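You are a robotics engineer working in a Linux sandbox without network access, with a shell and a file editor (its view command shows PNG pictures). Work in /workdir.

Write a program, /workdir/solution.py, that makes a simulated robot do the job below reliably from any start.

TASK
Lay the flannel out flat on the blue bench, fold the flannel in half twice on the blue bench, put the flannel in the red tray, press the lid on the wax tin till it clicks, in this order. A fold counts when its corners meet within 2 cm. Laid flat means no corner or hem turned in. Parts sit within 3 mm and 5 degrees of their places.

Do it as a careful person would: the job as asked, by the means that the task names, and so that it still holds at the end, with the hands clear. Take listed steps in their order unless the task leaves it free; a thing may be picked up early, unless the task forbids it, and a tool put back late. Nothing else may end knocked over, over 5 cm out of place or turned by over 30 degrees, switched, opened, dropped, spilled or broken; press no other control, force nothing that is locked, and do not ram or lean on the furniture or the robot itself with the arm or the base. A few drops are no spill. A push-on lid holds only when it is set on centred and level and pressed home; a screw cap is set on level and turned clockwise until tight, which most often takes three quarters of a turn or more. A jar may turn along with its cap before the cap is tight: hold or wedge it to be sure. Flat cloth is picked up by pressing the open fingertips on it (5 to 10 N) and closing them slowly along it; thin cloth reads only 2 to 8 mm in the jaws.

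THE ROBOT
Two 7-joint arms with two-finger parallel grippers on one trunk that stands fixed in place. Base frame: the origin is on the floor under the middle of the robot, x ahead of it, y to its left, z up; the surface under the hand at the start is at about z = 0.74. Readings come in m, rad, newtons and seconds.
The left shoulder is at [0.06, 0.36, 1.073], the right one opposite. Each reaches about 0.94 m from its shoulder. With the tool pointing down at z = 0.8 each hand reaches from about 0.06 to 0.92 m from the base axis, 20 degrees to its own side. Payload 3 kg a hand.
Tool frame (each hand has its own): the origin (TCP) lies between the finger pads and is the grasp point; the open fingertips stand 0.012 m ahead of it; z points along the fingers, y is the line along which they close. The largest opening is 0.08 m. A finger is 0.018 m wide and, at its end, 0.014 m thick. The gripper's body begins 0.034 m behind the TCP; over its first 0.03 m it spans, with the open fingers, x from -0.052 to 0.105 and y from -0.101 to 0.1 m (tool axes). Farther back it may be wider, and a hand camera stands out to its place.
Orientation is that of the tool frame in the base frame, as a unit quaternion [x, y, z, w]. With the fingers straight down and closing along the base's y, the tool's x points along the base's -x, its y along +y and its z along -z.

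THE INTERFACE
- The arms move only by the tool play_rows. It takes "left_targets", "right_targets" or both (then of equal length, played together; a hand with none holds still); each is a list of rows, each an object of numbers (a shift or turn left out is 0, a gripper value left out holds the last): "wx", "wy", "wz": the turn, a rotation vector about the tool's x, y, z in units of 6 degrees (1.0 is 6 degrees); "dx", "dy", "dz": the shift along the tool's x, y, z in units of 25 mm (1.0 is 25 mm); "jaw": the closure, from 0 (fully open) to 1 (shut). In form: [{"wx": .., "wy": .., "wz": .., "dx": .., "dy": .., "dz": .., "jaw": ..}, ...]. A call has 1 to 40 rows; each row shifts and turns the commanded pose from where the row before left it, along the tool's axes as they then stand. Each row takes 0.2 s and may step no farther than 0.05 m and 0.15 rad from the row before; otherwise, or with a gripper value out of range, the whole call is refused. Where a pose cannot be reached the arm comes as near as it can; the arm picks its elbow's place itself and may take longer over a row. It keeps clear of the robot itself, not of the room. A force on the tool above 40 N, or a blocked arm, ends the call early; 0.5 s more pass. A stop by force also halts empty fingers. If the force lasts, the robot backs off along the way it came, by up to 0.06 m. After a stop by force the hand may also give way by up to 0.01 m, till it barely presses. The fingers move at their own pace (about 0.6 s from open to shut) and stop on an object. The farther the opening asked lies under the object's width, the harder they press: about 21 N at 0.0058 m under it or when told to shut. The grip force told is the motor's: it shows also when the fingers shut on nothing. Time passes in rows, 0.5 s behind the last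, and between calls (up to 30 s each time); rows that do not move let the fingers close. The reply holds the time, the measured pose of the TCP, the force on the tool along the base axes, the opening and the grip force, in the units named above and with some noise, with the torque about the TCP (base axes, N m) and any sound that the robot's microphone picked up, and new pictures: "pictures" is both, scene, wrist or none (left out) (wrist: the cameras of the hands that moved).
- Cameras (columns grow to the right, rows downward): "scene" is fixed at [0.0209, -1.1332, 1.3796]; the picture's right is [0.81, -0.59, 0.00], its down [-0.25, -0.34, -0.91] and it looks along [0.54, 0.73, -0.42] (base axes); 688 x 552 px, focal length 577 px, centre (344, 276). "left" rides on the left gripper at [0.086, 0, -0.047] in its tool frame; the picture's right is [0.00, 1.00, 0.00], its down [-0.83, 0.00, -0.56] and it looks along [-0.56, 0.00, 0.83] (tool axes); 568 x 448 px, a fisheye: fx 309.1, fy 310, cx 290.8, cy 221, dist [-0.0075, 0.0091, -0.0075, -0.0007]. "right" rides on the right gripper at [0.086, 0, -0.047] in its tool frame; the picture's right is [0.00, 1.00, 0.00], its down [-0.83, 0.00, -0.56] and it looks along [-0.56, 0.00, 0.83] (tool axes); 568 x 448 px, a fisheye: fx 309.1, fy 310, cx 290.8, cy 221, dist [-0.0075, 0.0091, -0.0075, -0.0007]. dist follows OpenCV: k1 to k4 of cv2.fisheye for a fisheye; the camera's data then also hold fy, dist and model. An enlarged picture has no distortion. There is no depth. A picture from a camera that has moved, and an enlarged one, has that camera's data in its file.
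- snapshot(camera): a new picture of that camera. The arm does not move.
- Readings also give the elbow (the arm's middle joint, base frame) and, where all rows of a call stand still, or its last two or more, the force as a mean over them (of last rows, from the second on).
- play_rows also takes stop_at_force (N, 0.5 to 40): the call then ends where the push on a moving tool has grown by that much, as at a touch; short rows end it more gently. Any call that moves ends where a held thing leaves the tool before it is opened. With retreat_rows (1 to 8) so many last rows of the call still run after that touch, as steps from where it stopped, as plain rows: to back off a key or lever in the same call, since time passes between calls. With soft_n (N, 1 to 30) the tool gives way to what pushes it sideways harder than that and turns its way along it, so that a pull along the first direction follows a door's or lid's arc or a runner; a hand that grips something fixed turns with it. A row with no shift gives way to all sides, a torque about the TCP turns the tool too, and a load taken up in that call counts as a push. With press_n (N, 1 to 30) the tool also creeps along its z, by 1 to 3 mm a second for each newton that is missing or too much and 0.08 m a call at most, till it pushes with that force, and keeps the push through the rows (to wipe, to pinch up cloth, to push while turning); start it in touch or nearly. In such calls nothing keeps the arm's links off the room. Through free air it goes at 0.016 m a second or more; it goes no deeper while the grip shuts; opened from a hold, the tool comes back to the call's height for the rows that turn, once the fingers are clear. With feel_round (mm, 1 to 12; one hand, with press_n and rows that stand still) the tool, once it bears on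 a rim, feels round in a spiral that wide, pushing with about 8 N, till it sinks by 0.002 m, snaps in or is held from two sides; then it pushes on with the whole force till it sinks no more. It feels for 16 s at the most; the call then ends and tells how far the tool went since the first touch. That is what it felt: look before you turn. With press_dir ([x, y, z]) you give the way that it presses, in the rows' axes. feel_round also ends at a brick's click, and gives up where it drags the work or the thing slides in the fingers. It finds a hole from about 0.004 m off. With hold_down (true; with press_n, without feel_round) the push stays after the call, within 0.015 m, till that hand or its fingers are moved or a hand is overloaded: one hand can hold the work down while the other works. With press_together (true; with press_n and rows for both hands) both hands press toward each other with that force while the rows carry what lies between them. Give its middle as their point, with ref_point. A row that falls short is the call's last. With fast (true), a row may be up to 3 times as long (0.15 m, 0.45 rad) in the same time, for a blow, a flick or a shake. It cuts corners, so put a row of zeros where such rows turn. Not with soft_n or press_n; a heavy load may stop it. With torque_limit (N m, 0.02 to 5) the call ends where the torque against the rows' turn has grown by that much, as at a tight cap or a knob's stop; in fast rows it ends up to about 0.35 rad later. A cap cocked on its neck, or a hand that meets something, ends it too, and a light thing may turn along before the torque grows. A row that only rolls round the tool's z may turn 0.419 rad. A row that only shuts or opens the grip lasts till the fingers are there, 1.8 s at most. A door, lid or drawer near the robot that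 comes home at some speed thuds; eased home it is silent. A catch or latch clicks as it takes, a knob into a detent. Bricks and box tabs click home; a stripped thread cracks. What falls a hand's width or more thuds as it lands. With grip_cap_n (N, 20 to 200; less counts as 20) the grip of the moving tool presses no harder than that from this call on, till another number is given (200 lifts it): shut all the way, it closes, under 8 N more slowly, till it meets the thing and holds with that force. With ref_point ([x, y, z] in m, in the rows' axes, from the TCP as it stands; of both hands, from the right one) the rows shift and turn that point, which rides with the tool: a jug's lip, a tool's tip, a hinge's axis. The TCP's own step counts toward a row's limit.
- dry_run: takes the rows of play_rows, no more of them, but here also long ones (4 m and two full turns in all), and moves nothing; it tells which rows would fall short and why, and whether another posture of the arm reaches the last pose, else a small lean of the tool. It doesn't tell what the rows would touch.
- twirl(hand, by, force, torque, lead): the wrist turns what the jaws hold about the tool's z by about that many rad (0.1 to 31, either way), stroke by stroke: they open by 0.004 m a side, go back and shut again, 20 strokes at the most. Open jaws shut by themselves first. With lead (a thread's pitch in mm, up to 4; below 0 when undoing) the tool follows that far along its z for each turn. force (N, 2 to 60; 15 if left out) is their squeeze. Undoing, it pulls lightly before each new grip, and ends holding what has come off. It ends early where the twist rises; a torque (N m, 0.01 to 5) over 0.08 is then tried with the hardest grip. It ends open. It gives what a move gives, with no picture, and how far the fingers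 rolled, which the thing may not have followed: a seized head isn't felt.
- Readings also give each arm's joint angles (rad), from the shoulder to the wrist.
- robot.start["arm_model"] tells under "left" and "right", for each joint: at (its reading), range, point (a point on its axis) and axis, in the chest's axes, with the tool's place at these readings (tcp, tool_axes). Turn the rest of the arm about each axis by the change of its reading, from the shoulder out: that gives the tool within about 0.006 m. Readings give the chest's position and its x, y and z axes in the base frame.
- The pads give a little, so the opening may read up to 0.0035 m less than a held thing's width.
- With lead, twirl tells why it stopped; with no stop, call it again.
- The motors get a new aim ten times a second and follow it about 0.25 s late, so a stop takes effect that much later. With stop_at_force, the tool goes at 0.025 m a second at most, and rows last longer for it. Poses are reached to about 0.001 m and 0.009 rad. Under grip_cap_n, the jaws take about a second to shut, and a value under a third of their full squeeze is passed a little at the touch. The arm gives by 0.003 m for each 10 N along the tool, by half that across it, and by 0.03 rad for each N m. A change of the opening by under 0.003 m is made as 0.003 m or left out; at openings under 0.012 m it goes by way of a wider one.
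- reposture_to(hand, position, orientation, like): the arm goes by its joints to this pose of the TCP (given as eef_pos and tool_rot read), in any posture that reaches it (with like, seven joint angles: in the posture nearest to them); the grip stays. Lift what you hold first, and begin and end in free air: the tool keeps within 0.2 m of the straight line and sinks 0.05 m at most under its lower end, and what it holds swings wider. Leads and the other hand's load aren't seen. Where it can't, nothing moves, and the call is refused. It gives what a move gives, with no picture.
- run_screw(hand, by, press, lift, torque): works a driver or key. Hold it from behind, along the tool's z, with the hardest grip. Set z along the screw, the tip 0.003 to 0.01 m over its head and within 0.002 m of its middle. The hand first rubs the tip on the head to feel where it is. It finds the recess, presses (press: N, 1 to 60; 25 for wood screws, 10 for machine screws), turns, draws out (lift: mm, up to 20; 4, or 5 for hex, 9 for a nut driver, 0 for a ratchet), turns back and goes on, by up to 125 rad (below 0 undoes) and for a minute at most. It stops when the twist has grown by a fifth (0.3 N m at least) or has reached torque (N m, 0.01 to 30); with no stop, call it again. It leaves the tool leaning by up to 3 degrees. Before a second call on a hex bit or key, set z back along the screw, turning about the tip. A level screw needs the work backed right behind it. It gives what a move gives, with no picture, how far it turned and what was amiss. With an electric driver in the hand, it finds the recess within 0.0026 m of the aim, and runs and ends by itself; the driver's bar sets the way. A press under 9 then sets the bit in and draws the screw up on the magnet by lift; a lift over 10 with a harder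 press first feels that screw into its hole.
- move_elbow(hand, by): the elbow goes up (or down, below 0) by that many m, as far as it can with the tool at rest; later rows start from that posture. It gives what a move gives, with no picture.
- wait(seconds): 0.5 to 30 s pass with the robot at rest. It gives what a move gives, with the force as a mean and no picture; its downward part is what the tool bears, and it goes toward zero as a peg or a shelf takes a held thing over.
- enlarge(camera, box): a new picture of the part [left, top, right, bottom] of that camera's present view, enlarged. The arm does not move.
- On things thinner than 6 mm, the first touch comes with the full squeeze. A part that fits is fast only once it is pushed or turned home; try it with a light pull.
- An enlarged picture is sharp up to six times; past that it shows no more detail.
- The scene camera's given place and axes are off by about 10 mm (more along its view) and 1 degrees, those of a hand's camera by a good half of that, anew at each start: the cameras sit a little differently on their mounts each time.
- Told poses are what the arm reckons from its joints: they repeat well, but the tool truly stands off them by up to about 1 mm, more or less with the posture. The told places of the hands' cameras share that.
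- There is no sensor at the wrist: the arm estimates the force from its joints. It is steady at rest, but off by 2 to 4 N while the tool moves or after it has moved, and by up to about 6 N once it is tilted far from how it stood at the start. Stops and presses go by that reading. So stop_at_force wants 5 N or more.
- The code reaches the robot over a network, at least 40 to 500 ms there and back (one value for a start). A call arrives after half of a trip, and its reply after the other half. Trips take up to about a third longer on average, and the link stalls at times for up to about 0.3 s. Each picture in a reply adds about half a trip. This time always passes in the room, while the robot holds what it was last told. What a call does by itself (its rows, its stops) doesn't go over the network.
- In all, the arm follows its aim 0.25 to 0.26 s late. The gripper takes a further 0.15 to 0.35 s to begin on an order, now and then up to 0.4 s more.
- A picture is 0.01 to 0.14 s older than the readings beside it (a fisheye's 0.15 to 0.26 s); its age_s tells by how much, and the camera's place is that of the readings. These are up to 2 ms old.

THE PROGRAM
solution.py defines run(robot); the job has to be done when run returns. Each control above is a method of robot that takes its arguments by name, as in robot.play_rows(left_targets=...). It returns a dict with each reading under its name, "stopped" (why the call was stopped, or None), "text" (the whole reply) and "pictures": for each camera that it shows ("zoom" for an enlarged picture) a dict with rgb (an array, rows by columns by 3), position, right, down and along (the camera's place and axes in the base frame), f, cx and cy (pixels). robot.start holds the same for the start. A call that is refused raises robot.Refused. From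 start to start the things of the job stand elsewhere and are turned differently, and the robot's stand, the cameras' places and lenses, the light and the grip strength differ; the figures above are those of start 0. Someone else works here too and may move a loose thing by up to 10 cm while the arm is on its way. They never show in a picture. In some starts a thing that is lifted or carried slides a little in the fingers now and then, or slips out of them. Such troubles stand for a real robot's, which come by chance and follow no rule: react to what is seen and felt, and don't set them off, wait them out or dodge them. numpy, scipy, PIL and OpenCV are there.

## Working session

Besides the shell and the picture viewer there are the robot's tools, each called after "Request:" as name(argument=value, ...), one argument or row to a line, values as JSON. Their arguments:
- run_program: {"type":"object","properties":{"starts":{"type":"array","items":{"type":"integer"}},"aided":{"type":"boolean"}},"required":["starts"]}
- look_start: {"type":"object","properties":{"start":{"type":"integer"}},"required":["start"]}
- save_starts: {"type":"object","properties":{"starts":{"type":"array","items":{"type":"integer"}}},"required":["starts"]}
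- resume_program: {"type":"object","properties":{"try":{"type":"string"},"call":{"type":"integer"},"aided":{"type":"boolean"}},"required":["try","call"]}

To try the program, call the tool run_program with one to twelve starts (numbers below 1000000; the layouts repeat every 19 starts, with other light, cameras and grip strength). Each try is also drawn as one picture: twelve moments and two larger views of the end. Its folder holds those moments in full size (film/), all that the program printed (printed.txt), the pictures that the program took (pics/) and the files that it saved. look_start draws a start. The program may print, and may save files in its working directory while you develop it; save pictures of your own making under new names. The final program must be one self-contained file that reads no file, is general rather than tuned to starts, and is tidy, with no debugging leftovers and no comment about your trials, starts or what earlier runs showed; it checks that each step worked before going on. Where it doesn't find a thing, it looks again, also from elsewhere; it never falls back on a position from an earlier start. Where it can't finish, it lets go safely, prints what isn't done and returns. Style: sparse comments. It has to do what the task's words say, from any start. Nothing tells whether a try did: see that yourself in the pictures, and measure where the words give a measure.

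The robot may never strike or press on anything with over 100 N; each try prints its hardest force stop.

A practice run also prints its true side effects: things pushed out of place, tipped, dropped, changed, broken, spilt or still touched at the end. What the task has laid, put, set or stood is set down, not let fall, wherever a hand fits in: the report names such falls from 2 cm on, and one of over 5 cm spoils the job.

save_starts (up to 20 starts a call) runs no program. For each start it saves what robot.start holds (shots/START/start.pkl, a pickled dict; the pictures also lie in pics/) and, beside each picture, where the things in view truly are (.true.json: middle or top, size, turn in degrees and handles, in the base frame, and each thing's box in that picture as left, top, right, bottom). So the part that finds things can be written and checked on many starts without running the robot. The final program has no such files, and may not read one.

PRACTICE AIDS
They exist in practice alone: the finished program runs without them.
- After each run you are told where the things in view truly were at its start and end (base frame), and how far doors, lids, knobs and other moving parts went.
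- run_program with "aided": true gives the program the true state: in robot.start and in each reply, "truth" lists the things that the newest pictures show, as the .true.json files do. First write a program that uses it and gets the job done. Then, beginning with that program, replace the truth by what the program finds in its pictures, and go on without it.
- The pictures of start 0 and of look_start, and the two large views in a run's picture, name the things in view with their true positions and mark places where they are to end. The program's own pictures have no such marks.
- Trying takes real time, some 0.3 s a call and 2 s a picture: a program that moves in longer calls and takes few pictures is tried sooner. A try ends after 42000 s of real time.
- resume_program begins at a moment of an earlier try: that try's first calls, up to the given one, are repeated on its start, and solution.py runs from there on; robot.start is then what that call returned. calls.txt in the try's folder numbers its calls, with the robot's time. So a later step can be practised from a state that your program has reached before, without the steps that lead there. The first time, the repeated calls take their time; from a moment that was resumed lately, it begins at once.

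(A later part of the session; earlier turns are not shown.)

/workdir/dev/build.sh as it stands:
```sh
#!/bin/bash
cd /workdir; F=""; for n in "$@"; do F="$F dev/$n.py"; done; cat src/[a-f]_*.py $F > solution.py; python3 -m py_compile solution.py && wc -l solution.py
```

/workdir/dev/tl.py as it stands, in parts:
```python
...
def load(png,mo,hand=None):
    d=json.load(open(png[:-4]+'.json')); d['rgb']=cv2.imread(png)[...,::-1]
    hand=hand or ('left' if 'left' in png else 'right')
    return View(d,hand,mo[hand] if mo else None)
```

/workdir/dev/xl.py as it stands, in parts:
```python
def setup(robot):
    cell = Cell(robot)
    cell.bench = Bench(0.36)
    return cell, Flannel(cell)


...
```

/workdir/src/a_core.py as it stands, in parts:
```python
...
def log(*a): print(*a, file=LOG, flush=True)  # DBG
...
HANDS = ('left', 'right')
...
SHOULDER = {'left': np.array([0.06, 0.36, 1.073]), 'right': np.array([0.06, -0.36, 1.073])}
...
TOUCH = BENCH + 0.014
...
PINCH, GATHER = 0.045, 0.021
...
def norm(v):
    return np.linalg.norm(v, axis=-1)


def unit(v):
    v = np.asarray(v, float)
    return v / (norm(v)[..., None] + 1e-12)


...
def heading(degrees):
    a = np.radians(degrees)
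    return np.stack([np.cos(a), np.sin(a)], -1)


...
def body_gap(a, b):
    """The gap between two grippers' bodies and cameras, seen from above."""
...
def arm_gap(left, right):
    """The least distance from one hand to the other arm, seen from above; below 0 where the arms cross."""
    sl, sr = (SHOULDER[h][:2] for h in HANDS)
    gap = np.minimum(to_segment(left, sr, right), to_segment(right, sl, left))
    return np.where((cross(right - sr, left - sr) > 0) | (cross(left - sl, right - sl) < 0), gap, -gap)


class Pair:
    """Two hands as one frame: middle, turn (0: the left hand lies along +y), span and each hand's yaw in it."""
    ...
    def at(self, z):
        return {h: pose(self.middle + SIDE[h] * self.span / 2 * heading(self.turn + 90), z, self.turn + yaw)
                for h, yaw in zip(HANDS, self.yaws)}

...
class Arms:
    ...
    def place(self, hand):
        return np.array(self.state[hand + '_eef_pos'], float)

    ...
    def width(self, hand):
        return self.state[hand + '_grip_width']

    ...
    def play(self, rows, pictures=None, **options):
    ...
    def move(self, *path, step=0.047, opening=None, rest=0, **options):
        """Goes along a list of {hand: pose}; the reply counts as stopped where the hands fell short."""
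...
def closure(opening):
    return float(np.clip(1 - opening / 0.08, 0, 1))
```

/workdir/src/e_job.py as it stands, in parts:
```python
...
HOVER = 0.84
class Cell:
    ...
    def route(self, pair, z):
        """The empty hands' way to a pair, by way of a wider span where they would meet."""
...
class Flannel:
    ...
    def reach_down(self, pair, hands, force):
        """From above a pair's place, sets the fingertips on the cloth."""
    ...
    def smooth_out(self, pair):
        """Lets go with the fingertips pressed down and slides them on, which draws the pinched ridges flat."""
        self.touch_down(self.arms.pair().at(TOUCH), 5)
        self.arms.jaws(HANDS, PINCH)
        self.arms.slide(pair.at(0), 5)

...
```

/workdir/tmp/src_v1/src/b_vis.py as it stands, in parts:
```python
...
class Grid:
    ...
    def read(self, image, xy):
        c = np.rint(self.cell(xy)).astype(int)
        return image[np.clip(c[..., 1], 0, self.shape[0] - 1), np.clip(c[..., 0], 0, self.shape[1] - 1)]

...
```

```bash
cd /workdir; cat > dev/ag.py <<'E'
import sys,glob,re,numpy as np,os
os.chdir('/workdir/tmp'); exec(open('/workdir/src/a_core.py').read())
rows=[]
for d in sorted(sum((glob.glob(f'/workdir/runs/{r}*') for r in sys.argv[1:]),[])):
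    L=open(d+'/log.txt').read().splitlines()
    for i,l in enumerate(L):
        if not l.startswith('HOLD') or 'shake' in l or 'stow' in l or 'wipe' in l: continue
        j=next((k for k in range(i+1,len(L)) if L[k].startswith('STAGE')),len(L))
        P=[]
        for x in L[i:j]:
            m=re.findall(r'[lr]:\[([^\]]*)\]',x)
            if len(m)==2:
                p=[np.array(a.split(),float) for a in m]
                if p[0][2]<0.765 and p[1][2]<0.765: P.append(p)
                elif P: break
        if not P: continue
        a,b=P[-1]
        bad=any('other arm' in x or 'was blocked' in x for x in L[i:j] if 'dry' not in x)
        far=max((0,1),key=lambda k:norm([a,b][k][:2]-SHOULDER[HANDS[k]][:2]))
        s=SHOULDER[HANDS[far]][:2]; f=[a,b][far][:2]; n=[a,b][1-far][:2]
        rows.append((float(arm_gap(a[:2],b[:2])),norm(f-s)-(n-s)@unit(f-s),norm(a[:2]-b[:2]),body_gap(a,b),bad,d[-11:],l[:12],a.round(2),b.round(2)))
for r in sorted(rows,key=lambda r:r[0])[:42]: print('gap %.3f stagger %.3f span %.3f body %.3f'%r[:4],'BAD' if r[4] else '   ',*r[5:])
E
python3 dev/ag.py 019; python3 -c "
import pickle,numpy as np
np.set_printoptions(precision=3,suppress=True)
s=pickle.load(open('/workdir/shots/0/start.pkl','rb'))
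import pprint;pprint.pprint(s['arm_model']['left'],width=200)"
```

```text
gap 0.129 stagger 0.037 span 0.134 body 0.020     019_start11 HOLD rim  (a [   0.67   -0.07    0.76 -120.15    0.07] [ 0.56 -0.16  0.76 60.41  0.1 ]
gap 0.130 stagger 0.148 span 0.197 body 0.091     /019_start1 HOLD hem  (a [   0.67    0.03    0.75 -167.6     0.57] [ 0.48 -0.02  0.75 13.1   0.2 ]
gap 0.130 stagger 0.047 span 0.138 body 0.020 BAD 019_start11 HOLD rim  (a [   0.67   -0.08    0.76 -119.33   -0.59] [ 0.56 -0.15  0.76 59.59 -0.01]
gap 0.131 stagger -0.037 span 0.131 body 0.026     /019_start1 HOLD fold 1  [   0.62   -0.05    0.75 -109.79    0.16] [ 0.58 -0.17  0.76 70.46  0.41]
gap 0.132 stagger 0.142 span 0.193 body 0.044 BAD /019_start1 HOLD rim  (a [  0.51  -0.07   0.76 -29.66   0.08] [  0.68  -0.15   0.76 119.59   0.12]
gap 0.132 stagger -0.005 span 0.132 body 0.015     /019_start4 HOLD rim  (a [   0.55    0.      0.76 -149.73    0.06] [ 0.47 -0.11  0.76 30.02 -0.12]
gap 0.133 stagger -0.030 span 0.133 body 0.028     019_start11 HOLD fold 1  [   0.62   -0.      0.75 -110.11    0.01] [ 0.57 -0.13  0.76 70.37  0.19]
gap 0.135 stagger 0.040 span 0.141 body 0.036     019_start14 HOLD rim  (a [   0.64   -0.1     0.76 -150.09   -0.05] [ 0.52 -0.18  0.75 30.27  0.08]
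gap 0.136 stagger 0.021 span 0.137 body 0.029     019_start14 HOLD rim  (a [   0.65   -0.06    0.76 -120.1     0.37] [ 0.55 -0.16  0.76 59.74  0.75]
gap 0.136 stagger 0.072 span 0.154 body 0.033 BAD /019_start4 HOLD rim  (a [  0.44   0.     0.76 -60.1    0.27] [  0.57  -0.08   0.75 120.09   0.24]
gap 0.137 stagger 0.174 span 0.222 body 0.070     019_start11 HOLD whole   [  0.47   0.02   0.75 -29.55   0.33] [  0.69  -0.02   0.76 180.46   0.11]
gap 0.138 stagger 0.153 span 0.206 body 0.023 BAD 019_start14 HOLD rim  (a [   0.7    -0.09    0.76 -149.73    1.15] [  0.5   -0.12   0.76 -29.44  -0.28]
gap 0.139 stagger -0.047 span 0.139 body 0.034     019_start12 HOLD fold 1  [   0.6     0.03    0.75 -102.66    0.3 ] [ 0.57 -0.11  0.76 77.66  0.09]
gap 0.140 stagger 0.025 span 0.142 body 0.034     /019_start4 HOLD rim  (a [   0.57   -0.02    0.76 -150.2    -0.39] [ 0.47 -0.12  0.76 30.13  0.28]
gap 0.140 stagger 0.033 span 0.144 body 0.038     /019_start3 HOLD rim  (a [   0.65   -0.08    0.76 -149.87    0.14] [ 0.54 -0.17  0.75 30.13  0.22]
gap 0.143 stagger -0.217 span 0.232 body 0.124     /019_start3 HOLD hem  (a [  0.5   -0.14   0.76 -27.54   0.25] [  0.71  -0.24   0.75 154.59   0.03]
gap 0.153 stagger -0.127 span 0.153 body 0.046     019_start12 HOLD rim  (a [  0.51   0.02   0.75 -60.26  -0.03] [  0.56  -0.12   0.76 120.    -0.04]
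gap 0.157 stagger -0.167 span 0.169 body 0.019     019_start11 HOLD rim  (a [  0.53  -0.06   0.76 -29.91   0.38] [  0.63  -0.2    0.76 119.84   0.13]
gap 0.157 stagger 0.191 span 0.248 body 0.117     /019_start1 HOLD whole   [  0.47  -0.08   0.76 -10.44   0.33] [  0.7   -0.18   0.76 153.65   0.3 ]
gap 0.160 stagger -0.184 span 0.184 body 0.014     019_start12 HOLD rim  (a [ 0.52 -0.1   0.75 -0.12  0.46] [  0.64  -0.23   0.76 120.1    0.  ]
gap 0.161 stagger 0.023 span 0.162 body 0.056     /019_start3 HOLD hem  (a [   0.61   -0.      0.75 -125.48    0.31] [ 0.5  -0.13  0.75 54.92  0.1 ]
gap 0.161 stagger 0.050 span 0.169 body 0.019     /019_start3 HOLD rim  (a [   0.7    -0.09    0.76 -150.46    0.36] [ 0.56 -0.19  0.75 59.75  0.18]
gap 0.164 stagger -0.146 span 0.164 body 0.055     019_start11 HOLD rim  (a [  0.44  -0.05   0.75 -60.1    0.26] [  0.48  -0.21   0.75 120.     0.47]
gap 0.169 stagger 0.020 span 0.170 body 0.059     019_start11 HOLD hem  (a [   0.69    0.07    0.75 -121.85    0.31] [ 0.6  -0.07  0.75 62.26  0.39]
gap 0.170 stagger -0.112 span 0.170 body 0.054     019_start14 HOLD rim  (a [  0.66  -0.02   0.76 -60.1    0.55] [  0.68  -0.18   0.75 120.25   0.37]
gap 0.170 stagger 0.003 span 0.170 body 0.022     /019_start4 HOLD rim  (a [  0.43   0.02   0.75 -89.84   0.73] [  0.51  -0.13   0.76 120.1   -0.1 ]
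gap 0.173 stagger -0.149 span 0.173 body 0.065     /019_start1 HOLD rim  (a [  0.51  -0.01   0.75 -60.1    0.16] [  0.57  -0.18   0.76 120.41  -0.04]
gap 0.185 stagger 0.016 span 0.185 body 0.045     /019_start4 HOLD hem  (a [   0.56   -0.02    0.75 -149.98    0.2 ] [ 0.44 -0.16  0.75 53.08  0.36]
gap 0.196 stagger 0.011 span 0.197 body 0.048     019_start14 HOLD rim  (a [   0.68   -0.      0.75 -119.74   -0.2 ] [ 0.57 -0.17  0.76 29.8   0.44]
gap 0.200 stagger 0.063 span 0.210 body 0.056     /019_start4 HOLD rim  (a [  0.41   0.03   0.75 -60.1    0.35] [  0.56  -0.12   0.75 149.98   0.16]
gap 0.205 stagger -0.152 span 0.205 body 0.095     /019_start3 HOLD hem  (a [  0.51  -0.05   0.75 -86.68   0.17] [ 0.53 -0.25  0.75 96.65  0.4 ]
gap 0.219 stagger -0.193 span 0.225 body 0.024     019_start14 HOLD rim  (a [  0.61  -0.07   0.76 -29.66   0.17] [ 0.69 -0.28  0.76 30.38  0.94]
gap 0.222 stagger -0.204 span 0.224 body 0.020     /019_start4 HOLD rim  (a [  0.46  -0.04   0.76 -29.91   0.16] [ 0.54 -0.25  0.76 60.1   0.1 ]
gap 0.231 stagger -0.142 span 0.231 body 0.110     /019_start4 HOLD hem  (a [   0.52    0.03    0.76 -106.83    0.  ] [ 0.53 -0.2   0.75 78.97  0.4 ]
gap 0.234 stagger -0.193 span 0.234 body 0.026     019_start12 HOLD rim  (a [  0.42   0.     0.75 -30.16   0.3 ] [ 0.46 -0.23  0.75 60.26  0.1 ]
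gap 0.239 stagger -0.183 span 0.243 body 0.139     /019_start3 HOLD whole   [  0.72  -0.04   0.75 -72.18   0.21] [  0.79  -0.27   0.75 107.82   0.16]
gap 0.240 stagger -0.231 span 0.244 body 0.121     019_start12 HOLD whole   [  0.4   -0.04   0.75 -73.74   0.16] [  0.5   -0.26   0.75 116.66   0.2 ]
gap 0.245 stagger -0.174 span 0.245 body 0.138     019_start11 HOLD whole   [  0.5    0.02   0.75 -82.13  -0.06] [ 0.53 -0.22  0.75 96.   -0.09]
gap 0.247 stagger -0.203 span 0.253 body 0.081     019_start14 HOLD rim  (a [  0.65  -0.05   0.75 -59.75   0.23] [ 0.73 -0.29  0.75 60.1   0.16]
gap 0.248 stagger -0.109 span 0.248 body 0.144     /019_start3 HOLD whole a [  0.73  -0.01   0.75 -94.13   0.48] [ 0.72 -0.26  0.75 85.87  0.24]
gap 0.253 stagger -0.123 span 0.253 body 0.056     019_start14 HOLD rim  (a [  0.71  -0.02   0.76 -60.1    0.65] [ 0.7  -0.27  0.76 -0.23  0.23]
gap 0.254 stagger -0.102 span 0.254 body 0.087     019_start14 HOLD rim  (a [  0.69  -0.     0.76 -90.16   0.81] [ 0.66 -0.25  0.76 30.27  0.72]
{'at': [0.35378, 0.08151, 0.0857, 1.92335, -0.00768, 1.13691, 0.44296],
 'axis': [[0.0, 0.0, -1.0], [0.3464, 0.9381, 0.0], [-0.0764, 0.0282, -0.9967], [0.4251, 0.9051, -0.007], [-0.8201, 0.3884, 0.4202], [0.4281, 0.9038, 0.0], [-0.0002, 0.0001, 1.0]],
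 'point': [[0.06, 0.36, 0.0], [0.06, 0.36, 0.0], [0.0841, 0.3511, 0.315], [0.1585, 0.3161, 0.3083], [0.5051, 0.1527, 0.2218], [0.5051, 0.1527, 0.2218], [0.5846, 0.115, 0.1148]],
 'range': [[-2.86234, 2.86234], [-1.72788, 1.72788], [-2.86234, 2.86234], [0.10472, 3.03687], [-2.86234, 2.86234], [-0.57596, 3.12414], [-3.64774, 2.07694]],
 'slides': [False, False, False, False, False, False, False],
 'tcp': [0.5846, 0.115, 0.0148],
 'tool_axes': [[-1.0, -0.0006, -0.0002], [-0.0006, 1.0, -0.0001], [0.0002, -0.0001, -1.0]]}
```

```bash
cd /workdir; awk '/HOLD fold 1/{f=1} f' runs/019_start12/log.txt | grep -v "^TRAY" | cut -c1-210 | head -40; ls runs/019_start12/pics | tr '\n' ' ' | cut -c1-1500
```

```text
HOLD fold 1 [ 0.5874 -0.0394] -12.379660742501699 to [ 0.426 -0.078] 0
#93 play_rows t=217.1 real=7.9 stop=None l:[   0.6026    0.0288    0.839  -102.3403    0.3222] F[0.4, 0.9, 0.5] w0.0454 g0.2 r:[ 0.5721 -0.1078  0.8396 77.821   0.2332] F[1.0, 0.8, -1.4] w0.045 g0.2 [-0.   0.7 
    TRUE [[0.398, -0.083, 0.743], [0.728, -0.152, 0.742], [0.73, -0.15, 0.741], [0.4, -0.08, 0.741]] 0.51 0.753
#94 play_rows t=218.8 real=3.8 stop=None l:[   0.6028    0.0285    0.7669 -102.3405   -0.1785] F[0.8, 0.9, 1.0] w0.0454 g0.1 r:[ 0.5727 -0.1076  0.7666 77.6599 -0.1437] F[0.2, 0.3, -1.1] w0.045 g0.1
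#95 play_rows t=220.2 real=9.9 stop=None l:[   0.6022    0.0288    0.7547 -102.3403   -0.0174] F[-0.7, 0.5, 1.2] w0.0454 g0.1 r:[ 0.5722 -0.108   0.7555 77.8209 -0.0344] F[-0.3, 1.5, 3.0] w0.045 g0.1
#96 play_rows t=221.6 real=18.6 stop=None l:[   0.6023    0.0289    0.7543 -102.3403   -0.0348] F[-1.6, 1.7, 7.5] w0.0454 g0.0 r:[ 0.5726 -0.1078  0.7551 77.8209 -0.0344] F[-1.7, 0.1, 8.6] w0.045 g0.0
#97 play_rows t=230.6 real=150.9 stop=None l:[   0.6013    0.0286    0.7547 -102.6619    0.3042] F[-1.2, 1.5, 8.2] w0.0072 g3.3 r:[ 0.573  -0.1073  0.755  77.6596  0.0893] F[-0.1, 1.3, 5.7] w0.0068 g22.0
#98 play_rows t=231.7 real=16.5 stop=None l:[   0.6025    0.0289    0.7751 -102.1788   -0.3943] F[-0.2, -0.4, -0.1] w0.0072 g2.7 r:[ 0.5712 -0.1085  0.7754 77.6596 -0.0893] F[0.2, -0.1, -1.1] w0.0068 g21.9
#99 play_rows t=233.9 real=25.6 stop=None l:[   0.6025    0.0284    0.9641 -102.3403    0.1611] F[0.6, 0.5, -0.2] w0.0072 g2.7 r:[ 0.5722 -0.1069  0.9637 77.6596 -0.0893] F[-0.5, -0.7, -0.8] w0.0068 g22.1
#100 play_rows t=235.8 real=21.4 stop=None l:[  0.6907  -0.0076   0.9385 -89.9192   0.0808] F[-0.3, -0.3, 0.8] w0.0068 g2.6 r:[ 0.6913 -0.1488  0.939  89.8379  0.    ] F[0.5, 0.8, -2.7] w0.0068 g22.1
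#101 play_rows t=236.8 real=9.5 stop=None l:[  0.6906  -0.0077   0.9387 -89.9192   0.0808] F[-0.3, -0.1, 0.7] w0.0068 g2.8 r:[ 0.6912 -0.1487  0.9391 89.8379  0.    ] F[0.5, 0.7, -2.6] w0.0068 g22.0 [ 0.1  0.8 
    TRUE [[0.682, -0.163, 0.774], [0.699, -0.156, 0.776], [0.688, -0.157, 0.772], [0.686, -0.156, 0.771]] 0.06 0.941
#102 play_rows t=241.5 real=52.9 stop=None l:[  0.4259  -0.0074   0.7693 -90.4049  -0.3239] F[-0.1, 0.1, 0.4] w0.0068 g2.8 r:[ 0.4267 -0.1475  0.7692 89.6758  0.1621] F[0.0, 2.2, -0.4] w0.0068 g21.4
#103 play_rows t=242.5 real=9.8 stop=None l:[  0.4262  -0.0075   0.7693 -90.3239  -0.405 ] F[-0.6, 0.3, 0.0] w0.0068 g3.1 r:[ 0.4264 -0.1475  0.7687 89.8379  0.    ] F[0.9, 1.2, -0.8] w0.0068 g21.9 [ 0.2  0.6  
    TRUE [[0.563, -0.164, 0.741], [0.579, -0.159, 0.744], [0.578, -0.16, 0.743], [0.568, -0.158, 0.742]] 0.26 0.772
#104 play_rows t=244.9 real=19.9 stop=None l:[  0.418   -0.007    0.7695 -90.3239  -0.405 ] F[-0.1, -0.4, 0.0] w0.0241 g0.0 r:[ 0.4181 -0.1477  0.7687 89.6758  0.1621] F[-0.7, 1.0, -1.2] w0.0241 g0.2
#105 play_rows t=246.2 real=3.7 stop=None l:[  0.4092  -0.0062   0.8295 -90.4045   0.3234] F[0.7, 0.4, 0.7] w0.0241 g0.1 r:[ 0.41   -0.1475  0.8287 89.8379 -0.0812] F[0.5, 0.4, -0.2] w0.0241 g0.0
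#106 play_rows t=248.8 real=8.3 stop=None l:[  0.5088   0.0718   1.0805 -90.0002   0.2431] F[-0.3, 1.1, -0.3] w0.045 g0.0 r:[ 0.5087 -0.2287  1.0796 89.8379 -0.0812] F[-0.1, 1.0, -1.4] w0.0454 g0.1 [-0.3 -0.1  
    TRUE [[0.563, -0.164, 0.741], [0.579, -0.159, 0.744], [0.578, -0.16, 0.743], [0.568, -0.158, 0.742]] 0.27 0.761
SHAPE 2 off [ 0.0039 -0.0008  0.0047  0.0023] stray 0.0039 blunt 0.0059 skew 0.0034 area 0.260 [[0.41, -0.163], [0.578, -0.16], [0.58, 0.004], [0.411, 0.005]]
STAGE 2 call 106 area 0.26
#107 play_rows t=253.0 real=8.2 stop=None l:[ 0.3997  0.1993  1.1397  0.2292 -0.1146] F[0.2, 0.3, -0.5] w0.045 g0.1 r:[ 0.4003 -0.3997  1.1404 -0.0005  0.2292] F[-0.1, 0.8, -0.6] w0.0454 g0.1 [-0.5 -0.8  0.7  2
    TRUE [[0.563, -0.164, 0.741], [0.579, -0.159, 0.744], [0.578, -0.16, 0.743], [0.568, -0.158, 0.742]] 0.27 0.761
STATE 7 call 107 area 0.26 [(108, 2.2, 0.66, False), (98, 0.4, 0.28, (165, 162)), (86, 2.0, 0.21, (163, 165)), (107, 1.6, 0.47, False)]
HOLD stow [ 0.4172 -0.0791] -0.43446740016760543
#108 play_rows t=257.3 real=13.2 stop=None l:[  0.4158  -0.0791   0.8397 -90.6488  -0.3251] F[0.9, 0.9, 0.5] w0.05 g0.0 r:[ 0.4166 -0.4195  0.8395 90.324  -0.2429] F[0.8, 1.5, -0.3] w0.05 g0.0 [-0.   0.7  0.9  
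    TRUE [[0.563, -0.164, 0.741], [0.579, -0.159, 0.744], [0.578, -0.16, 0.743], [0.568, -0.158, 0.742]] 0.27 0.761
#109 play_rows t=258.9 real=5.0 stop=None l:[  0.4177  -0.0792   0.7663 -90.1621   0.1621] F[0.4, -0.1, 0.2] w0.05 g0.1 r:[ 0.4162 -0.4196  0.8399 90.1619 -0.243 ] F[0.8, 2.0, -0.2] w0.05 g0.1
#110 play_rows t=260.3 real=10.9 stop=None l:[  0.4172  -0.0798   0.7557 -90.6483   0.3242] F[-1.1, 1.9, 5.0] w0.05 g0.1 r:[ 0.4162 -0.4195  0.8399 90.1619 -0.243 ] F[1.0, 1.9, -0.3] w0.05 g0.0
#111 play_rows t=261.7 real=15.1 stop=None l:[  0.417   -0.0796   0.7555 -90.6479   0.5668] F[-1.2, 0.7, 6.5] w0.05 g0.1 r:[ 0.4162 -0.4194  0.84   90.1619 -0.243 ] F[0.9, 1.9, -0.2] w0.05 g0.0
#112 play_rows t=265.3 real=44.3 stop=None l:[  0.4398  -0.0809   0.7557 -90.4864   0.2435] F[-2.5, 0.6, 6.2] w0.0072 g14.2 r:[ 0.4161 -0.4195  0.84   90.1619 -0.243 ] F[0.8, 1.8, -0.3] w0.05 g0.1
#113 play_rows t=266.2 real=12.2 stop=None l:[  0.4398  -0.0809   0.7557 -90.4864   0.2435] F[-2.5, 0.8, 6.2] w0.0072 g14.4 r:[ 0.4161 -0.4195  0.84   90.1619 -0.243 ] F[0.8, 1.8, -0.2] w0.05 g0.1
#114 play_rows t=269.0 real=30.8 stop=None l:[  0.5415  -0.0804   0.9412 -90.6488  -0.2445] F[-0.9, 0.5, -1.4] w0.0065 g12.8 r:[ 0.4162 -0.4195  0.8399 90.1619 -0.243 ] F[-0.4, 1.2, -0.7] w0.05 g0.1
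#115 play_rows t=270.9 real=17.2 stop=None l:[  0.5414  -0.0803   0.9408 -90.6485  -0.163 ] F[0.6, 0.3, -0.4] w0.0065 g13.0 r:[ 0.4495 -0.4505  0.9503 44.6667  0.1684] F[-0.5, -0.2, -1.0] w0.05 g0.0
#116 play_rows t=274.4 real=29.8 stop=None l:[   0.5456   -0.1101    0.9441 -180.9166   -0.1137] F[-0.4, 0.3, -0.2] w0.0061 g11.7 r:[ 0.4495 -0.4504  0.9501 44.9222  0.168 ] F[1.3, 0.3, -1.5] w0.05 g0.0
#117 play_rows t=277.5 real=30.2 stop=None l:[   0.5501    0.0654    0.8093 -181.1457   -0.1123] F[0.1, 0.0, -0.1] w0.0061 g11.5 r:[ 0.4496 -0.4502  0.9501 44.9222  0.168 ] F[0.3, -0.2, -1.9] w0.05 g0.0 [-0.5  
    TRUE [[0.468, -0.049, 0.741], [0.472, -0.072, 0.744], [0.471, -0.069, 0.743], [0.479, -0.06, 0.743]] 0.24 0.811
#118 play_rows t=281.4 real=39.9 stop=None l:[   0.5529    0.2846    0.7688 -181.1456    0.1111] F[-0.1, 0.3, 1.0] w0.0061 g12.5 r:[ 0.4495 -0.4504  0.9501 44.9222  0.168 ] F[0.1, 1.0, -1.0] w0.05 g0.1
#119 play_rows t=283.4 real=18.6 stop=None l:[   0.5532    0.2935    0.7684 -181.1456    0.1111] F[-0.8, -0.7, 0.5] w0.0245 g0.1 r:[ 0.4495 -0.4503  0.9501 44.9222  0.168 ] F[0.2, 1.0, -1.1] w0.05 g0.1
#120 play_rows t=284.6 real=6.8 stop=None l:[   0.5531    0.3016    0.8282 -181.0311   -0.1125] F[0.6, 0.6, 0.2] w0.0245 g0.1 r:[ 0.45   -0.4501  0.9502 44.9222  0.168 ] F[0.1, 1.5, -2.2] w0.05 g0.0
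000_left.json 000_left.png 000_right.json 000_right.png 000_scene.json 000_scene.png 001_left.json 001_left.png 001_right.json 001_right.png 002_left.json 002_left.png 002_right.json 002_right.png 004_left.json 004_left.png 004_right.json 004_right.png 009_left.json 009_left.png 009_right.json 009_right.png 025_left.json 025_left.png 025_right.json 025_right.png 031_left.json 031_left.png 031_right.json 031_right.png 052_left.json 052_left.png 052_right.json 052_right.png 054_left.json 054_left.png 054_right.json 054_right.png 074_left.json 074_left.png 074_right.json 074_right.png 079_left.json 079_left.png 079_right.json 079_right.png 099_left.json 099_left.png 099_right.json 099_right.png 101_left.json 101_left.png 101_right.json 101_right.png 111_left.json 111_left.png 111_right.json 111_right.png 113_left.json 113_left.png 113_right.json 113_right.png 117_left.json 117_left.png 117_right.json 117_right.png 119_left.json 119_left.png 119_right.json 119_right.png 129_left.json 129_left.png 129_right.json 129_right.png 131_left.json 131_left.png 131_right.json 131_right.png 135_left.json 135_left.png 135_right.json 135_right.png 136_left.json 136_left.png 136_right.json 136_right.png 137_left.json 137_left.png 137_right.json 137_right.png 148_left.json 148_left.png 152_left.json 152_left.png 152_right.json 152_right.png 156_right.json 156_right.png 157_right.json 157_right.png 159_right.json 159_right.png 160_right.json 160_right.png 161_right.json 161_right.png 166_right.j
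```

```bash
cd /workdir; grep -n "HOLD fold 1" -B8 -A12 runs/019_start11/log.txt | cut -c1-200; sed -n '100,125p' runs/019_start11/calls.txt | cut -c1-150; grep -c . runs/019_start11/calls.txt
```

```text
179-    TRUE [[0.402, -0.082, 0.741], [0.718, -0.197, 0.741], [0.719, -0.189, 0.741], [0.404, -0.076, 0.741]] 0.51 0.756
180-TRAY 0.37 [0.55  0.226] 0
181-TRAYFIT 0.015
182-SHAPE 1 off [ 0.0063 -0.0069  0.0044 -0.0051] stray 0.0028 blunt 0.0032 skew 0.0004 area 0.494 [[0.403, -0.081], [0.72, -0.194], [0.772, -0.045], [0.458, 0.069]]
183-STAGE 1 call 107 area 0.49
184-SITE -0.894 [ 0.424 -0.096] 0 -1 0.135 room 0.046 0.122 spare 0.149 0.173 gap 0.006 0.006
185-#108 dry 17 every row is in reach
186-STATE 7 call 108 area 0.49 [(95, 1.4, 0.13, (159, 330)), (96, 1.5, 0.1, (331, 155)), (89, 1.0, 0.11, (154, 336)), (81, 1.7, 0.21, (336, 157))]
187:HOLD fold 1 [ 0.593  -0.0645] -19.79963866234482 to [ 0.424 -0.096] 0
188-#109 play_rows t=225.4 real=7.4 stop=None l:[   0.6163   -0.0007    0.8399 -109.7906    0.1773] F[0.6, -0.3, -0.2] w0.0446 g0.1 r:[ 0.5683 -0.1286  0.8389 70.3688 -0.3471] F[-0.1, 0.1, -0.7] w0.04
189-    TRUE [[0.402, -0.082, 0.741], [0.718, -0.197, 0.741], [0.719, -0.189, 0.741], [0.404, -0.076, 0.741]] 0.51 0.756
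190-#110 play_rows t=226.6 real=5.0 stop=None l:[   0.6154   -0.0018    0.7658 -109.7908   -0.1875] F[0.0, -0.5, -1.0] w0.0446 g0.1 r:[ 0.5713 -0.1278  0.7666 69.8901  0.2534] F[-1.1, 0.3, 0.7] w0.045
191-#111 play_rows t=227.7 real=9.9 stop=None l:[   0.6161   -0.0005    0.7548 -109.9501    0.3192] F[1.0, -1.6, 2.5] w0.0446 g0.0 r:[ 0.5707 -0.1286  0.7554 70.369   0.2534] F[-0.4, -1.8, 3.2] w0.045
192-#112 play_rows t=228.9 real=11.7 stop=None l:[   0.6166   -0.001     0.7546 -109.9502    0.1596] F[-1.7, 0.6, 7.6] w0.0448 g0.4 r:[ 0.5708 -0.1287  0.755  70.369   0.2534] F[-1.9, -0.4, 6.8] w0.04
193-#113 play_rows t=232.2 real=42.5 stop=None l:[   0.6163   -0.0023    0.7546 -110.1093    0.009 ] F[-1.0, -1.7, 7.9] w0.0029 g42.4 r:[ 0.5706 -0.1272  0.7552 70.3689  0.1874] F[1.1, 1.7, 5.9] w0.00
194-#114 play_rows t=233.0 real=11.1 stop=None l:[   0.6147   -0.0005    0.7744 -109.631    -0.2534] F[-1.8, -3.9, -1.3] w0.0029 g41.7 r:[ 0.5695 -0.1279  0.7748 70.3691  0.    ] F[1.5, 3.2, -0.3] w0.
195-#115 play_rows t=234.8 real=24.0 stop=None l:[   0.6154   -0.0015    0.9639 -109.6973    0.2427] F[0.0, -3.5, -0.4] w0.0029 g41.6 r:[ 0.5708 -0.1285  0.9649 70.0497 -0.413 ] F[1.2, 2.6, -0.7] w0.0
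196-#116 play_rows t=236.5 real=18.5 stop=None l:[  0.6892  -0.0285   0.939  -89.9998   0.1621] F[0.4, -3.0, 0.7] w0.0029 g42.2 r:[ 0.6886 -0.1635  0.9392 89.8379  0.3242] F[-0.7, 1.7, -0.5] w0.0025 g
197-#117 play_rows t=237.3 real=10.8 stop=None l:[  0.6892  -0.0285   0.9391 -89.9998   0.1621] F[0.4, -3.0, 0.7] w0.0029 g42.4 r:[ 0.6885 -0.1635  0.9393 89.8379  0.3242] F[-0.6, 1.7, -0.5] w0.0025 g
198-    TRUE [[0.678, -0.175, 0.781], [0.684, -0.168, 0.792], [0.734, -0.139, 0.754], [0.658, -0.112, 0.742]] 0.11 0.941
199-#118 play_rows t=241.5 real=44.3 stop=None l:[  0.4245  -0.0285   0.7706 -90.       0.    ] F[0.3, -5.1, -0.6] w0.0029 g41.8 r:[ 0.4248 -0.1643  0.77   89.8379 -0.1621] F[0.6, 4.1, 0.2] w0.0025 g4
100 207.8 s play_rows
101 210.9 s play_rows
102 211.6 s play_rows
103 215.6 s play_rows
104 216.4 s play_rows
105 218.8 s play_rows
106 219.8 s play_rows
107 222.5 s play_rows
108 223.2 s dry_run
109 225.4 s play_rows
110 226.6 s play_rows
111 227.7 s play_rows
112 228.9 s play_rows
113 232.2 s play_rows
114 233.0 s play_rows
115 234.8 s play_rows
116 236.5 s play_rows
117 237.3 s play_rows
118 241.5 s play_rows
119 242.3 s play_rows
120 245.5 s play_rows
121 246.5 s play_rows
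122 248.9 s play_rows
123 251.8 s play_rows
124 253.1 s play_rows
125 254.5 s play_rows
202
```

```bash
cd /workdir; cat > dev/cl.py <<'E'
import sys,glob,re
for d in sorted(sum((glob.glob(f'/workdir/runs/{r}*') for r in sys.argv[1:]),[])):
    t0=0;w0=[1,1];out=[];what=''
    for l in open(d+'/log.txt'):
        if l.startswith('HOLD'): what=l.split()[1][:1]+(l.split()[2] if 'fold' in l else '')
        if l.startswith('#') and ' t=' in l:
            t=float(re.search(r't=(\S+)',l).group(1)); ws=[(float(a),float(b)) for a,b in re.findall(r' w(\S+) g(\S+)',l)]
            if min(w0)>0.04 and max(w for w,_ in ws)<0.02: out.append('%s %.1fs %s'%(what,t-t0,'/'.join('%.0f(%.0f)'%(w*1e4,g) for w,g in ws)))
            t0=t;w0=[w for w,_ in ws]
    print(d[-11:],' | '.join(out))
E
python3 dev/cl.py 019 | fold -w 220; python3 dev/cl.py 012 | grep -o "^[^ ]*\|f[01] [^|]*" | tr '\n' ' ' | fold -w 220
```

```text
/019_start1 r 4.7s 17(37)/27(37) | h 5.2s 23(37)/21(37) | f0 4.9s 23(37)/23(36) | w 4.8s 130(0)/126(0) | f0 5.3s 23(37)/25(37) | f1 5.3s 17(37)/23(37) | r 4.7s 109(1)/139(5)
019_start11 r 3.5s 27(42)/25(41) | r 8.4s 80(16)/15(42) | h 3.7s 23(42)/23(41) | w 8.2s 32(42)/72(7) | w 3.9s 23(42)/23(42) | f0 3.8s 25(42)/25(42) | f1 3.3s 29(42)/25(42) | r 3.3s 57(0)/61(2) | r 4.1s 23(42)/25(42) | r 
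8.3s 27(39)/89(16)
019_start12 r 10.0s 61(5)/76(6) | r 4.4s 58(0)/61(0) | r 5.5s 22(26)/25(26) | w 4.8s 22(25)/25(26) | f0 5.2s 25(26)/25(26) | f1 9.0s 72(3)/68(22)
019_start14 r 3.2s 112(6)/89(20) | r 8.8s 66(8)/83(6) | r 8.4s 73(11)/83(9) | r 8.6s 73(5)/20(21) | r 8.6s 59(5)/63(5) | r 9.8s 66(3)/76(6) | r 8.4s 26(21)/63(5) | r 3.8s 36(2)/59(1) | r 8.5s 69(5)/83(5) | r 9.6s 116(20)
/73(7) | r 4.5s 132(0)/112(1)
/019_start3 r 4.3s 27(23)/25(24) | r 8.3s 122(22)/69(6) | h 8.8s 61(5)/24(24) | r 9.7s 22(24)/61(4) | h 4.3s 24(22)/22(24) | w 2.8s 0(19)/0(16) | w 7.9s 61(4)/25(24) | f0 8.4s 73(6)/58(3) | w 3.6s 24(23)/24(24) | f0 10.5
s 65(3)/58(3) | h 4.6s 24(24)/24(24)
/019_start4 r 5.7s 59(0)/64(1) | h 13.8s 22(32)/42(9) | r 9.1s 130(1)/103(26) | r 10.3s 68(9)/24(32) | r 3.5s 169(2)/189(0) | r 10.4s 18(32)/70(4) | r 10.1s 0(25)/31(32) | h 10.1s 55(5)/29(32) | r 5.8s 24(32)/18(32) | r 
6.4s 24(30)/35(32)
/012_start0 /012_start1 f0 2.5s 23(37)/23(37)  f1 2.5s 21(37)/40(37) 012_start10 f0 2.6s 24(34)/24(31)  f1 2.3s 24(39)/36(33)  012_start11 /012_start2 /012_start3 f0 5.7s 32(4)/25(20)  /012_start4 /012_start5 f0 2.4s 24(
34)/24(32) /012_start6 f0 2.6s 26(28)/26(35) /012_start7 /012_start8 f0 2.5s 26(29)/26(29)  f1 5.6s 0(11)/24(29) /012_start9 f0 2.0s 22(34)/24(33) 
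```

```bash
cd /workdir; grep -n "def pinch" -A22 tmp/src_v1/e_job.py | head -40; cat > dev/x7.py <<'E'
def shut(f, hands, step, **options):
    arms = f.arms
    n = int(round((max(map(arms.width, hands)) - 0.013) / step))
    rows = {h: [dict(jaw=closure(o)) for o in np.linspace(arms.width(h), 0.013, n + 1)[1:]] + [dict(jaw=1.0)] for h in hands}
    return arms.play(rows, grip_cap_n=200, **options)


def trial(f, pair, force, opening=PINCH, step=0.0065, lead=0, back=True, **options):
    arms = f.arms
    t0 = arms.state['t']
    arms.move(pair.at(TOUCH + 0.05), opening=opening)
    if lead:
        f.reach_down(pair, ['left'], force)
        shut(f, ['left'], step, **options)
        arms.move({'left': pair.at(TOUCH + lead)['left']})
        f.reach_down(pair, ['right'], force)
        shut(f, ['right'], step, **options)
    else:
        f.reach_down(pair, HANDS, force)
        z = [arms.place(h)[2] for h in HANDS]
        shut(f, HANDS, step, **options)
    w = [(arms.width(h), arms.state[h + '_gripper_force']) for h in HANDS]
    arms.move(pair.at(TOUCH + 0.025), pair.at(TOUCH + 0.05), rest=1, pictures='wrist')
    c = np.array(arms.truth['flannel']['own_corners'])
    u = (c[:, :2] - pair.middle) @ heading(pair.turn)
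    print('X F', force, 'open', opening, 'step', step, 'lead', lead, options, w, [arms.width(h) for h in HANDS], 'u', (u * 1e3).round(), 'dt %.1f' % (arms.state['t'] - t0))
    if back:
        arms.move(pair.at(TOUCH + 0.012))
        f.smooth_out(pair)
        arms.move(pair.at(TOUCH + 0.05), pictures='wrist')
        c = np.array(arms.truth['flannel']['own_corners'])
        print('X    back u', ((c[:, :2] - pair.middle) @ heading(pair.turn) * 1e3).round(), 'v', ((c[:, :2] - pair.middle) @ heading(pair.turn + 90) * 1e3).round())


def run(robot):
    cell, f = setup(robot)
    pair = Pair([0.588, -0.063], -19.8, 0.135, [-90, 90])
    f.arms.move(*cell.route(pair, HOVER))
    for args in TRIALS:
        trial(f, pair, **args)
E
cat > dev/tr.py <<'E'
TRIALS = [dict(force=18), dict(force=7, step=0.004), dict(force=7, lead=0.04), dict(force=12, opening=0.07)]
E
dev/build.sh xl tr x7
```

```text
77:    def pinch(self, pair, cloth):
78-        """Presses both hands' open fingertips on the cloth and closes them along it."""
79-        arms = self.arms
80-        views = self.views(self.travel(pair, HOVER, opening=PINCH, rest=1, pictures='wrist'))
81-        if not cloth.still_there(views, self.bench.level + 0.002):
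82-            raise Mishap('the flannel has moved')
83-        arms.move(pair.at(TOUCH + 0.02), pair.at(TOUCH + 0.012), pair.at(TOUCH + 0.005))
84-        gather = (PINCH - 0.004) * abs(np.cos(np.radians(pair.yaws))).mean()
85-        self.work_jaws(pair, [PINCH, PINCH, 0.028, 0.02, 0.013, 0], -gather * np.array([0, 0, 0.25, 0.5, 0.75, 1]), 7)
86-        held = pair.but(span=pair.span - gather)
87-        arms.jaws(HANDS, 0)
88-        self.carry(held.at(TOUCH + 0.02))
89-        return held
90-
91-    def work_jaws(self, pair, openings, widening, force):
92-        """Changes the opening and the span together, with the fingertips pressed down."""
93-        rows = {}
94-        for h, yaw in zip(HANDS, pair.yaws):
95-            outward = np.diff(np.r_[0, widening]) / 2 / 0.025 * SIDE[h] * np.cos(np.radians(yaw))
96-            # A row that does not move would wait for the fingers.
97-            rows[h] = [dict(jaw=closure(w), dy=float(d), dx=0.004 * (-1) ** k) for k, (w, d) in enumerate(zip(openings, outward))]
98-        self.arms.play(rows, press_n=force)
99-
1617 solution.py
```

Request:
resume_program(
  try="019_start11",
  call=107,
  aided=true,
)

```text
start 11: the program ran to its end; ended at 320 s after 58 calls; force stops 0; side effects: none; picture: runs/020_start11/film.png
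truly, at the start (base frame, m): flannel middle [0.503, -0.132, 0.761], its own corners [[0.528, -0.137, 0.741], [0.59, -0.206, 0.741], [0.501, -0.251, 0.741], [0.434, -0.018, 0.741]], 30% lying open; blue bench top [0.698, -0.2, 0.74], turned -90.0 degrees; red tray top [0.55, 0.23, 0.744], turned -90.0 degrees; wax tin middle [0.71, -0.318, 0.753], turned 97.0 degrees; wax tin lid middle [0.695, -0.444, 0.746], turned -112.0 degrees; red tray middle [0.55, 0.23, 0.755], turned -90.0 degrees
truly, at the end (base frame, m): flannel middle [0.579, -0.069, 0.747], its own corners [[0.465, -0.138, 0.741], [0.674, -0.171, 0.742], [0.672, -0.168, 0.741], [0.473, -0.141, 0.741]], 34% lying open; blue bench top [0.698, -0.2, 0.74], turned -90.0 degrees; red tray top [0.55, 0.23, 0.744], turned -90.0 degrees; red tray middle [0.55, 0.23, 0.755], turned -90.0 degrees
X F 18 open 0.045 step 0.0065 lead 0 {} [(0.0049, 10.8), (0.0049, 8.5)] [0.0049, 0.0046] u [-137.  135.  135. -138.] dt 14.4
X    back u [-150.  166.  164. -151.] v [-79. -60. -55. -74.]
X F 7 open 0.045 step 0.004 lead 0 {} [(0.004, 42.0), (0.012, 40.5)] [0.004, 0.0118] u [-121.  137.  134. -123.] dt 11.4
X    back u [-133.  159.  157. -127.] v [-93. -67. -64. -90.]
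X F 7 open 0.045 step 0.0065 lead 0.04 {} [(0.004, 42.6), (0.0076, 22.9)] [0.004, 0.0072] u [-100.  119.  117.  -98.] dt 21.7
X    back u [-104.  140.  138. -100.] v [-110.  -78.  -75. -106.]
X F 12 open 0.07 step 0.0065 lead 0 {} [(0.0068, 13.9), (0.0074, 18.6)] [0.0055, 0.007] u [-54. 101.  99. -50.] dt 13.9
X    back u [-90. 117. 115. -82.] v [-112.  -72.  -70. -112.]
```

```bash
cd /workdir; grep -v TRUE runs/020_start11/log.txt | cut -c1-200 | head -32; ls runs/020_start11/pics
```

```text
#1 play_rows t=224.7 real=3.6 stop=None l:[   0.6106    0.0002    0.8385 -109.6309   -0.1597] F[-0.3, -0.6, -0.3] w0.0446 g0.0 r:[ 0.5639 -0.1278  0.8389 70.3689 -0.1874] F[-0.4, -0.7, -0.4] w0.045 g0
#2 play_rows t=225.6 real=2.0 stop=None l:[   0.6118    0.001     0.8049 -109.9506    0.2157] F[0.4, -1.5, -0.2] w0.0446 g0.1 r:[ 0.5655 -0.1267  0.8038 70.3031 -0.0277] F[0.5, -1.3, 1.1] w0.045 g0.1
#3 play_rows t=226.8 real=4.0 stop=None l:[   0.6111    0.        0.7663 -109.9495    0.1973] F[-1.3, -0.5, -0.2] w0.0446 g0.0 r:[ 0.5657 -0.1262  0.7674 70.0499  0.0561] F[-0.8, 0.3, 2.5] w0.045 g0.1
#4 play_rows t=227.9 real=8.3 stop=None l:[   0.6102    0.0006    0.7548 -109.9501    0.0561] F[0.5, -0.8, 2.3] w0.0446 g0.0 r:[ 0.5652 -0.1267  0.7553 70.0501  0.1315] F[0.3, -0.2, 3.3] w0.045 g0.1
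#5 play_rows t=229.1 real=10.6 stop=None l:[   0.6111    0.0001    0.7542 -109.631    -0.0937] F[-2.0, 1.9, 16.7] w0.0446 g0.1 r:[ 0.566  -0.1267  0.7549 70.0498  0.1596] F[-4.8, -2.8, 18.0] w0.0452 g
#6 play_rows t=230.2 real=11.0 stop=None l:[   0.6111    0.0001    0.7542 -109.631    -0.0937] F[-2.1, 2.2, 16.6] w0.0446 g0.1 r:[ 0.566  -0.1267  0.7549 70.0498  0.1596] F[-4.3, -2.7, 18.3] w0.0452 g
#7 play_rows t=238.0 real=90.1 stop=None l:[   0.6117   -0.0009    0.7544 -109.7904    0.0381] F[-0.6, 0.1, 17.4] w0.0049 g10.8 r:[ 0.5662 -0.125   0.7546 70.3024  0.3746] F[-0.5, 0.8, 18.1] w0.0049 g
#8 play_rows t=239.1 real=15.3 stop=None l:[   0.6085    0.0009    0.7945 -109.9499   -0.1315] F[-0.6, -4.6, 0.2] w0.0049 g10.0 r:[ 0.5639 -0.127   0.7956 69.7964 -0.0569] F[-0.4, 3.2, -0.9] w0.0046 g
#9 play_rows t=240.0 real=8.6 stop=None l:[   0.6118    0.0005    0.7669 -109.7899   -0.1977] F[-1.5, -2.6, 4.3] w0.0049 g9.7 r:[ 0.5652 -0.1264  0.7669 70.3691 -0.0276] F[1.0, 1.9, -0.6] w0.0047 g7.7
#10 play_rows t=241.1 real=10.7 stop=stopped in row 3 (left hand): the force on the tool changed by as much as was asked; the commanded pose now lies on the row's line, as far along as th l:[   0.6119
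#11 play_rows t=242.2 real=8.8 stop=None l:[   0.612     0.0002    0.7672 -109.9502    0.0658] F[-2.3, -2.9, 4.4] w0.0049 g9.9 r:[ 0.5654 -0.1271  0.759  70.3037 -0.1042] F[0.2, 2.0, 0.8] w0.0046 g7.7
#12 play_rows t=243.4 real=10.1 stop=None l:[   0.6116    0.0007    0.7671 -109.9502    0.0658] F[-2.7, -2.8, 4.1] w0.0049 g9.8 r:[ 0.565  -0.1267  0.7565 70.3037 -0.1042] F[1.6, 3.8, 3.2] w0.0047 g7.
#13 play_rows t=244.6 real=9.8 stop=None l:[   0.612     0.0006    0.767  -109.9502    0.0658] F[-3.1, -2.8, 5.4] w0.0049 g9.6 r:[ 0.5656 -0.1268  0.7561 70.3037 -0.1042] F[1.4, 2.9, 4.0] w0.0047 g7.9
#14 play_rows t=247.0 real=16.0 stop=None l:[   0.6108    0.        0.7675 -109.7906    0.    ] F[-1.2, -0.7, 0.0] w0.0448 g0.1 r:[ 0.5656 -0.1266  0.7566 70.3034 -0.1319] F[1.0, 0.2, 1.3] w0.0446 g0.
#15 play_rows t=248.0 real=7.5 stop=None l:[   0.6117    0.0024    0.8018 -109.9503    0.0938] F[0.5, -0.6, -0.2] w0.0448 g0.0 r:[ 0.5648 -0.1272  0.8017 70.303  -0.1214] F[-0.1, 0.5, -0.7] w0.0446 g0
#16 play_rows t=248.8 real=2.7 stop=None l:[   0.6107    0.        0.8039 -109.3775    0.0273] F[-0.8, 0.8, 0.0] w0.0448 g0.0 r:[ 0.566  -0.1269  0.8041 70.3038 -0.1978] F[0.1, 0.4, -1.3] w0.0446 g0.0
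#17 play_rows t=249.9 real=4.5 stop=None l:[   0.6109    0.0006    0.7663 -109.7901    0.0102] F[-1.4, -0.7, 0.1] w0.0448 g0.1 r:[ 0.5641 -0.1262  0.7666 70.3034  0.2255] F[-0.7, 0.7, 1.6] w0.0446 g0.
#18 play_rows t=251.4 real=10.7 stop=stopped in row 3 (left hand): the force on the tool changed by as much as was asked; the commanded pose now lies on the row's line, as far along as th l:[   0.6116
#19 play_rows t=252.6 real=12.9 stop=None l:[   0.6118    0.0002    0.7546 -109.9503    0.    ] F[-2.2, 0.2, 6.8] w0.0448 g0.1 r:[ 0.5658 -0.126   0.755  69.8901  0.2534] F[0.9, 0.6, 7.0] w0.0446 g0.1
#20 play_rows t=253.7 real=14.6 stop=None l:[   0.6118    0.0002    0.7546 -109.9503    0.    ] F[-2.2, 0.2, 6.8] w0.0448 g0.0 r:[ 0.5657 -0.1261  0.755  69.8901  0.2534] F[0.9, 0.7, 7.2] w0.0446 g0.0
#21 play_rows t=258.2 real=53.6 stop=None l:[   0.6115    0.0003    0.7546 -109.9502   -0.0281] F[-0.2, -2.5, 5.3] w0.004 g42.0 r:[ 0.5665 -0.126   0.7548 70.0498  0.0281] F[-0.6, -1.8, 6.2] w0.012 g4
#22 play_rows t=259.4 real=15.9 stop=None l:[   0.6107    0.0005    0.8004 -109.9496   -0.1035] F[-0.3, -1.3, 0.1] w0.004 g42.0 r:[ 0.5641 -0.1263  0.8016 69.8903 -0.0566] F[-0.9, 1.4, -2.6] w0.0118 g
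#23 play_rows t=260.4 real=11.9 stop=None l:[   0.6108    0.0002    0.7667 -109.6967    0.0382] F[-1.4, -0.7, 0.2] w0.004 g41.9 r:[ 0.5649 -0.1267  0.7655 70.4628 -0.0661] F[-0.4, 0.1, 1.1] w0.0118 g3
#24 play_rows t=261.9 real=20.4 stop=stopped in row 3 (right hand): the force on the tool changed by as much as was asked; the commanded pose now lies on the row's line, as far along as t l:[   0.6104
#25 play_rows t=263.0 real=16.1 stop=None l:[   0.6106    0.0003    0.7547 -109.7907    0.1216] F[-0.8, -0.8, 4.3] w0.004 g41.9 r:[ 0.5656 -0.1264  0.7562 70.463  -0.0386] F[-1.3, 2.6, 4.6] w0.0118 g3
#26 play_rows t=265.0 real=27.1 stop=None l:[   0.6115    0.0001    0.7546 -109.2842    0.2531] F[-0.3, -2.7, 4.7] w0.0446 g0.0 r:[ 0.5653 -0.1262  0.757  70.463  -0.0386] F[-1.1, 1.0, -0.9] w0.0448 g
#27 play_rows t=266.0 real=9.9 stop=None l:[   0.6104    0.001     0.8016 -109.7904   -0.0381] F[-0.4, -0.2, -2.3] w0.0446 g0.1 r:[ 0.5644 -0.1277  0.8014 70.4628 -0.055 ] F[-0.7, 0.8, 0.2] w0.0448 g0
#28 play_rows t=266.8 real=2.4 stop=None l:[   0.6108    0.0002    0.8042 -109.7904   -0.0381] F[0.0, -0.1, 0.1] w0.0446 g0.0 r:[ 0.5658 -0.1255  0.8047 69.8905 -0.0373] F[-1.3, 0.1, -1.5] w0.0448 g0.
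#29 play_rows t=268.0 real=2.5 stop=None l:[   0.6108    0.0004    0.7664 -110.2691   -0.057 ] F[-0.4, -0.6, -0.1] w0.0446 g0.1 r:[ 0.5656 -0.1255  0.8046 70.05   -0.0377] F[-1.1, -1.2, -1.1] w0.0448 
#30 play_rows t=269.3 real=7.3 stop=None l:[   0.6108    0.0004    0.7547 -109.7906    0.0279] F[-1.3, -1.4, 2.3] w0.0446 g0.1 r:[ 0.5657 -0.1255  0.8046 70.05   -0.0377] F[-1.0, -1.3, -1.2] w0.0448 g
#31 play_rows t=270.4 real=10.1 stop=None l:[   0.611     0.0002    0.7545 -109.7907    0.0938] F[-2.6, 0.4, 6.5] w0.0446 g0.0 r:[ 0.5656 -0.1255  0.8046 70.05   -0.0377] F[-1.1, -1.1, -1.2] w0.0448 g
#32 play_rows t=274.0 real=35.0 stop=None l:[   0.6116    0.0001    0.7547 -109.5374    0.2533] F[2.2, -1.5, 4.8] w0.0042 g42.1 r:[ 0.5655 -0.1256  0.8046 70.05   -0.0377] F[-0.9, -1.3, -1.0] w0.0448 
136_left.json
136_left.png
136_right.json
136_right.png
145_left.json
145_left.png
145_right.json
145_right.png
152_left.json
152_left.png
152_right.json
152_right.png
160_left.json
160_left.png
160_right.json
160_right.png
166_left.json
166_left.png
166_right.json
166_right.png
178_left.json
178_left.png
178_right.json
178_right.png
185_left.json
185_left.png
185_right.json
185_right.png
192_left.json
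192_left.png
192_right.json
192_right.png
199_left.json
199_left.png
199_right.json
199_right.png
```

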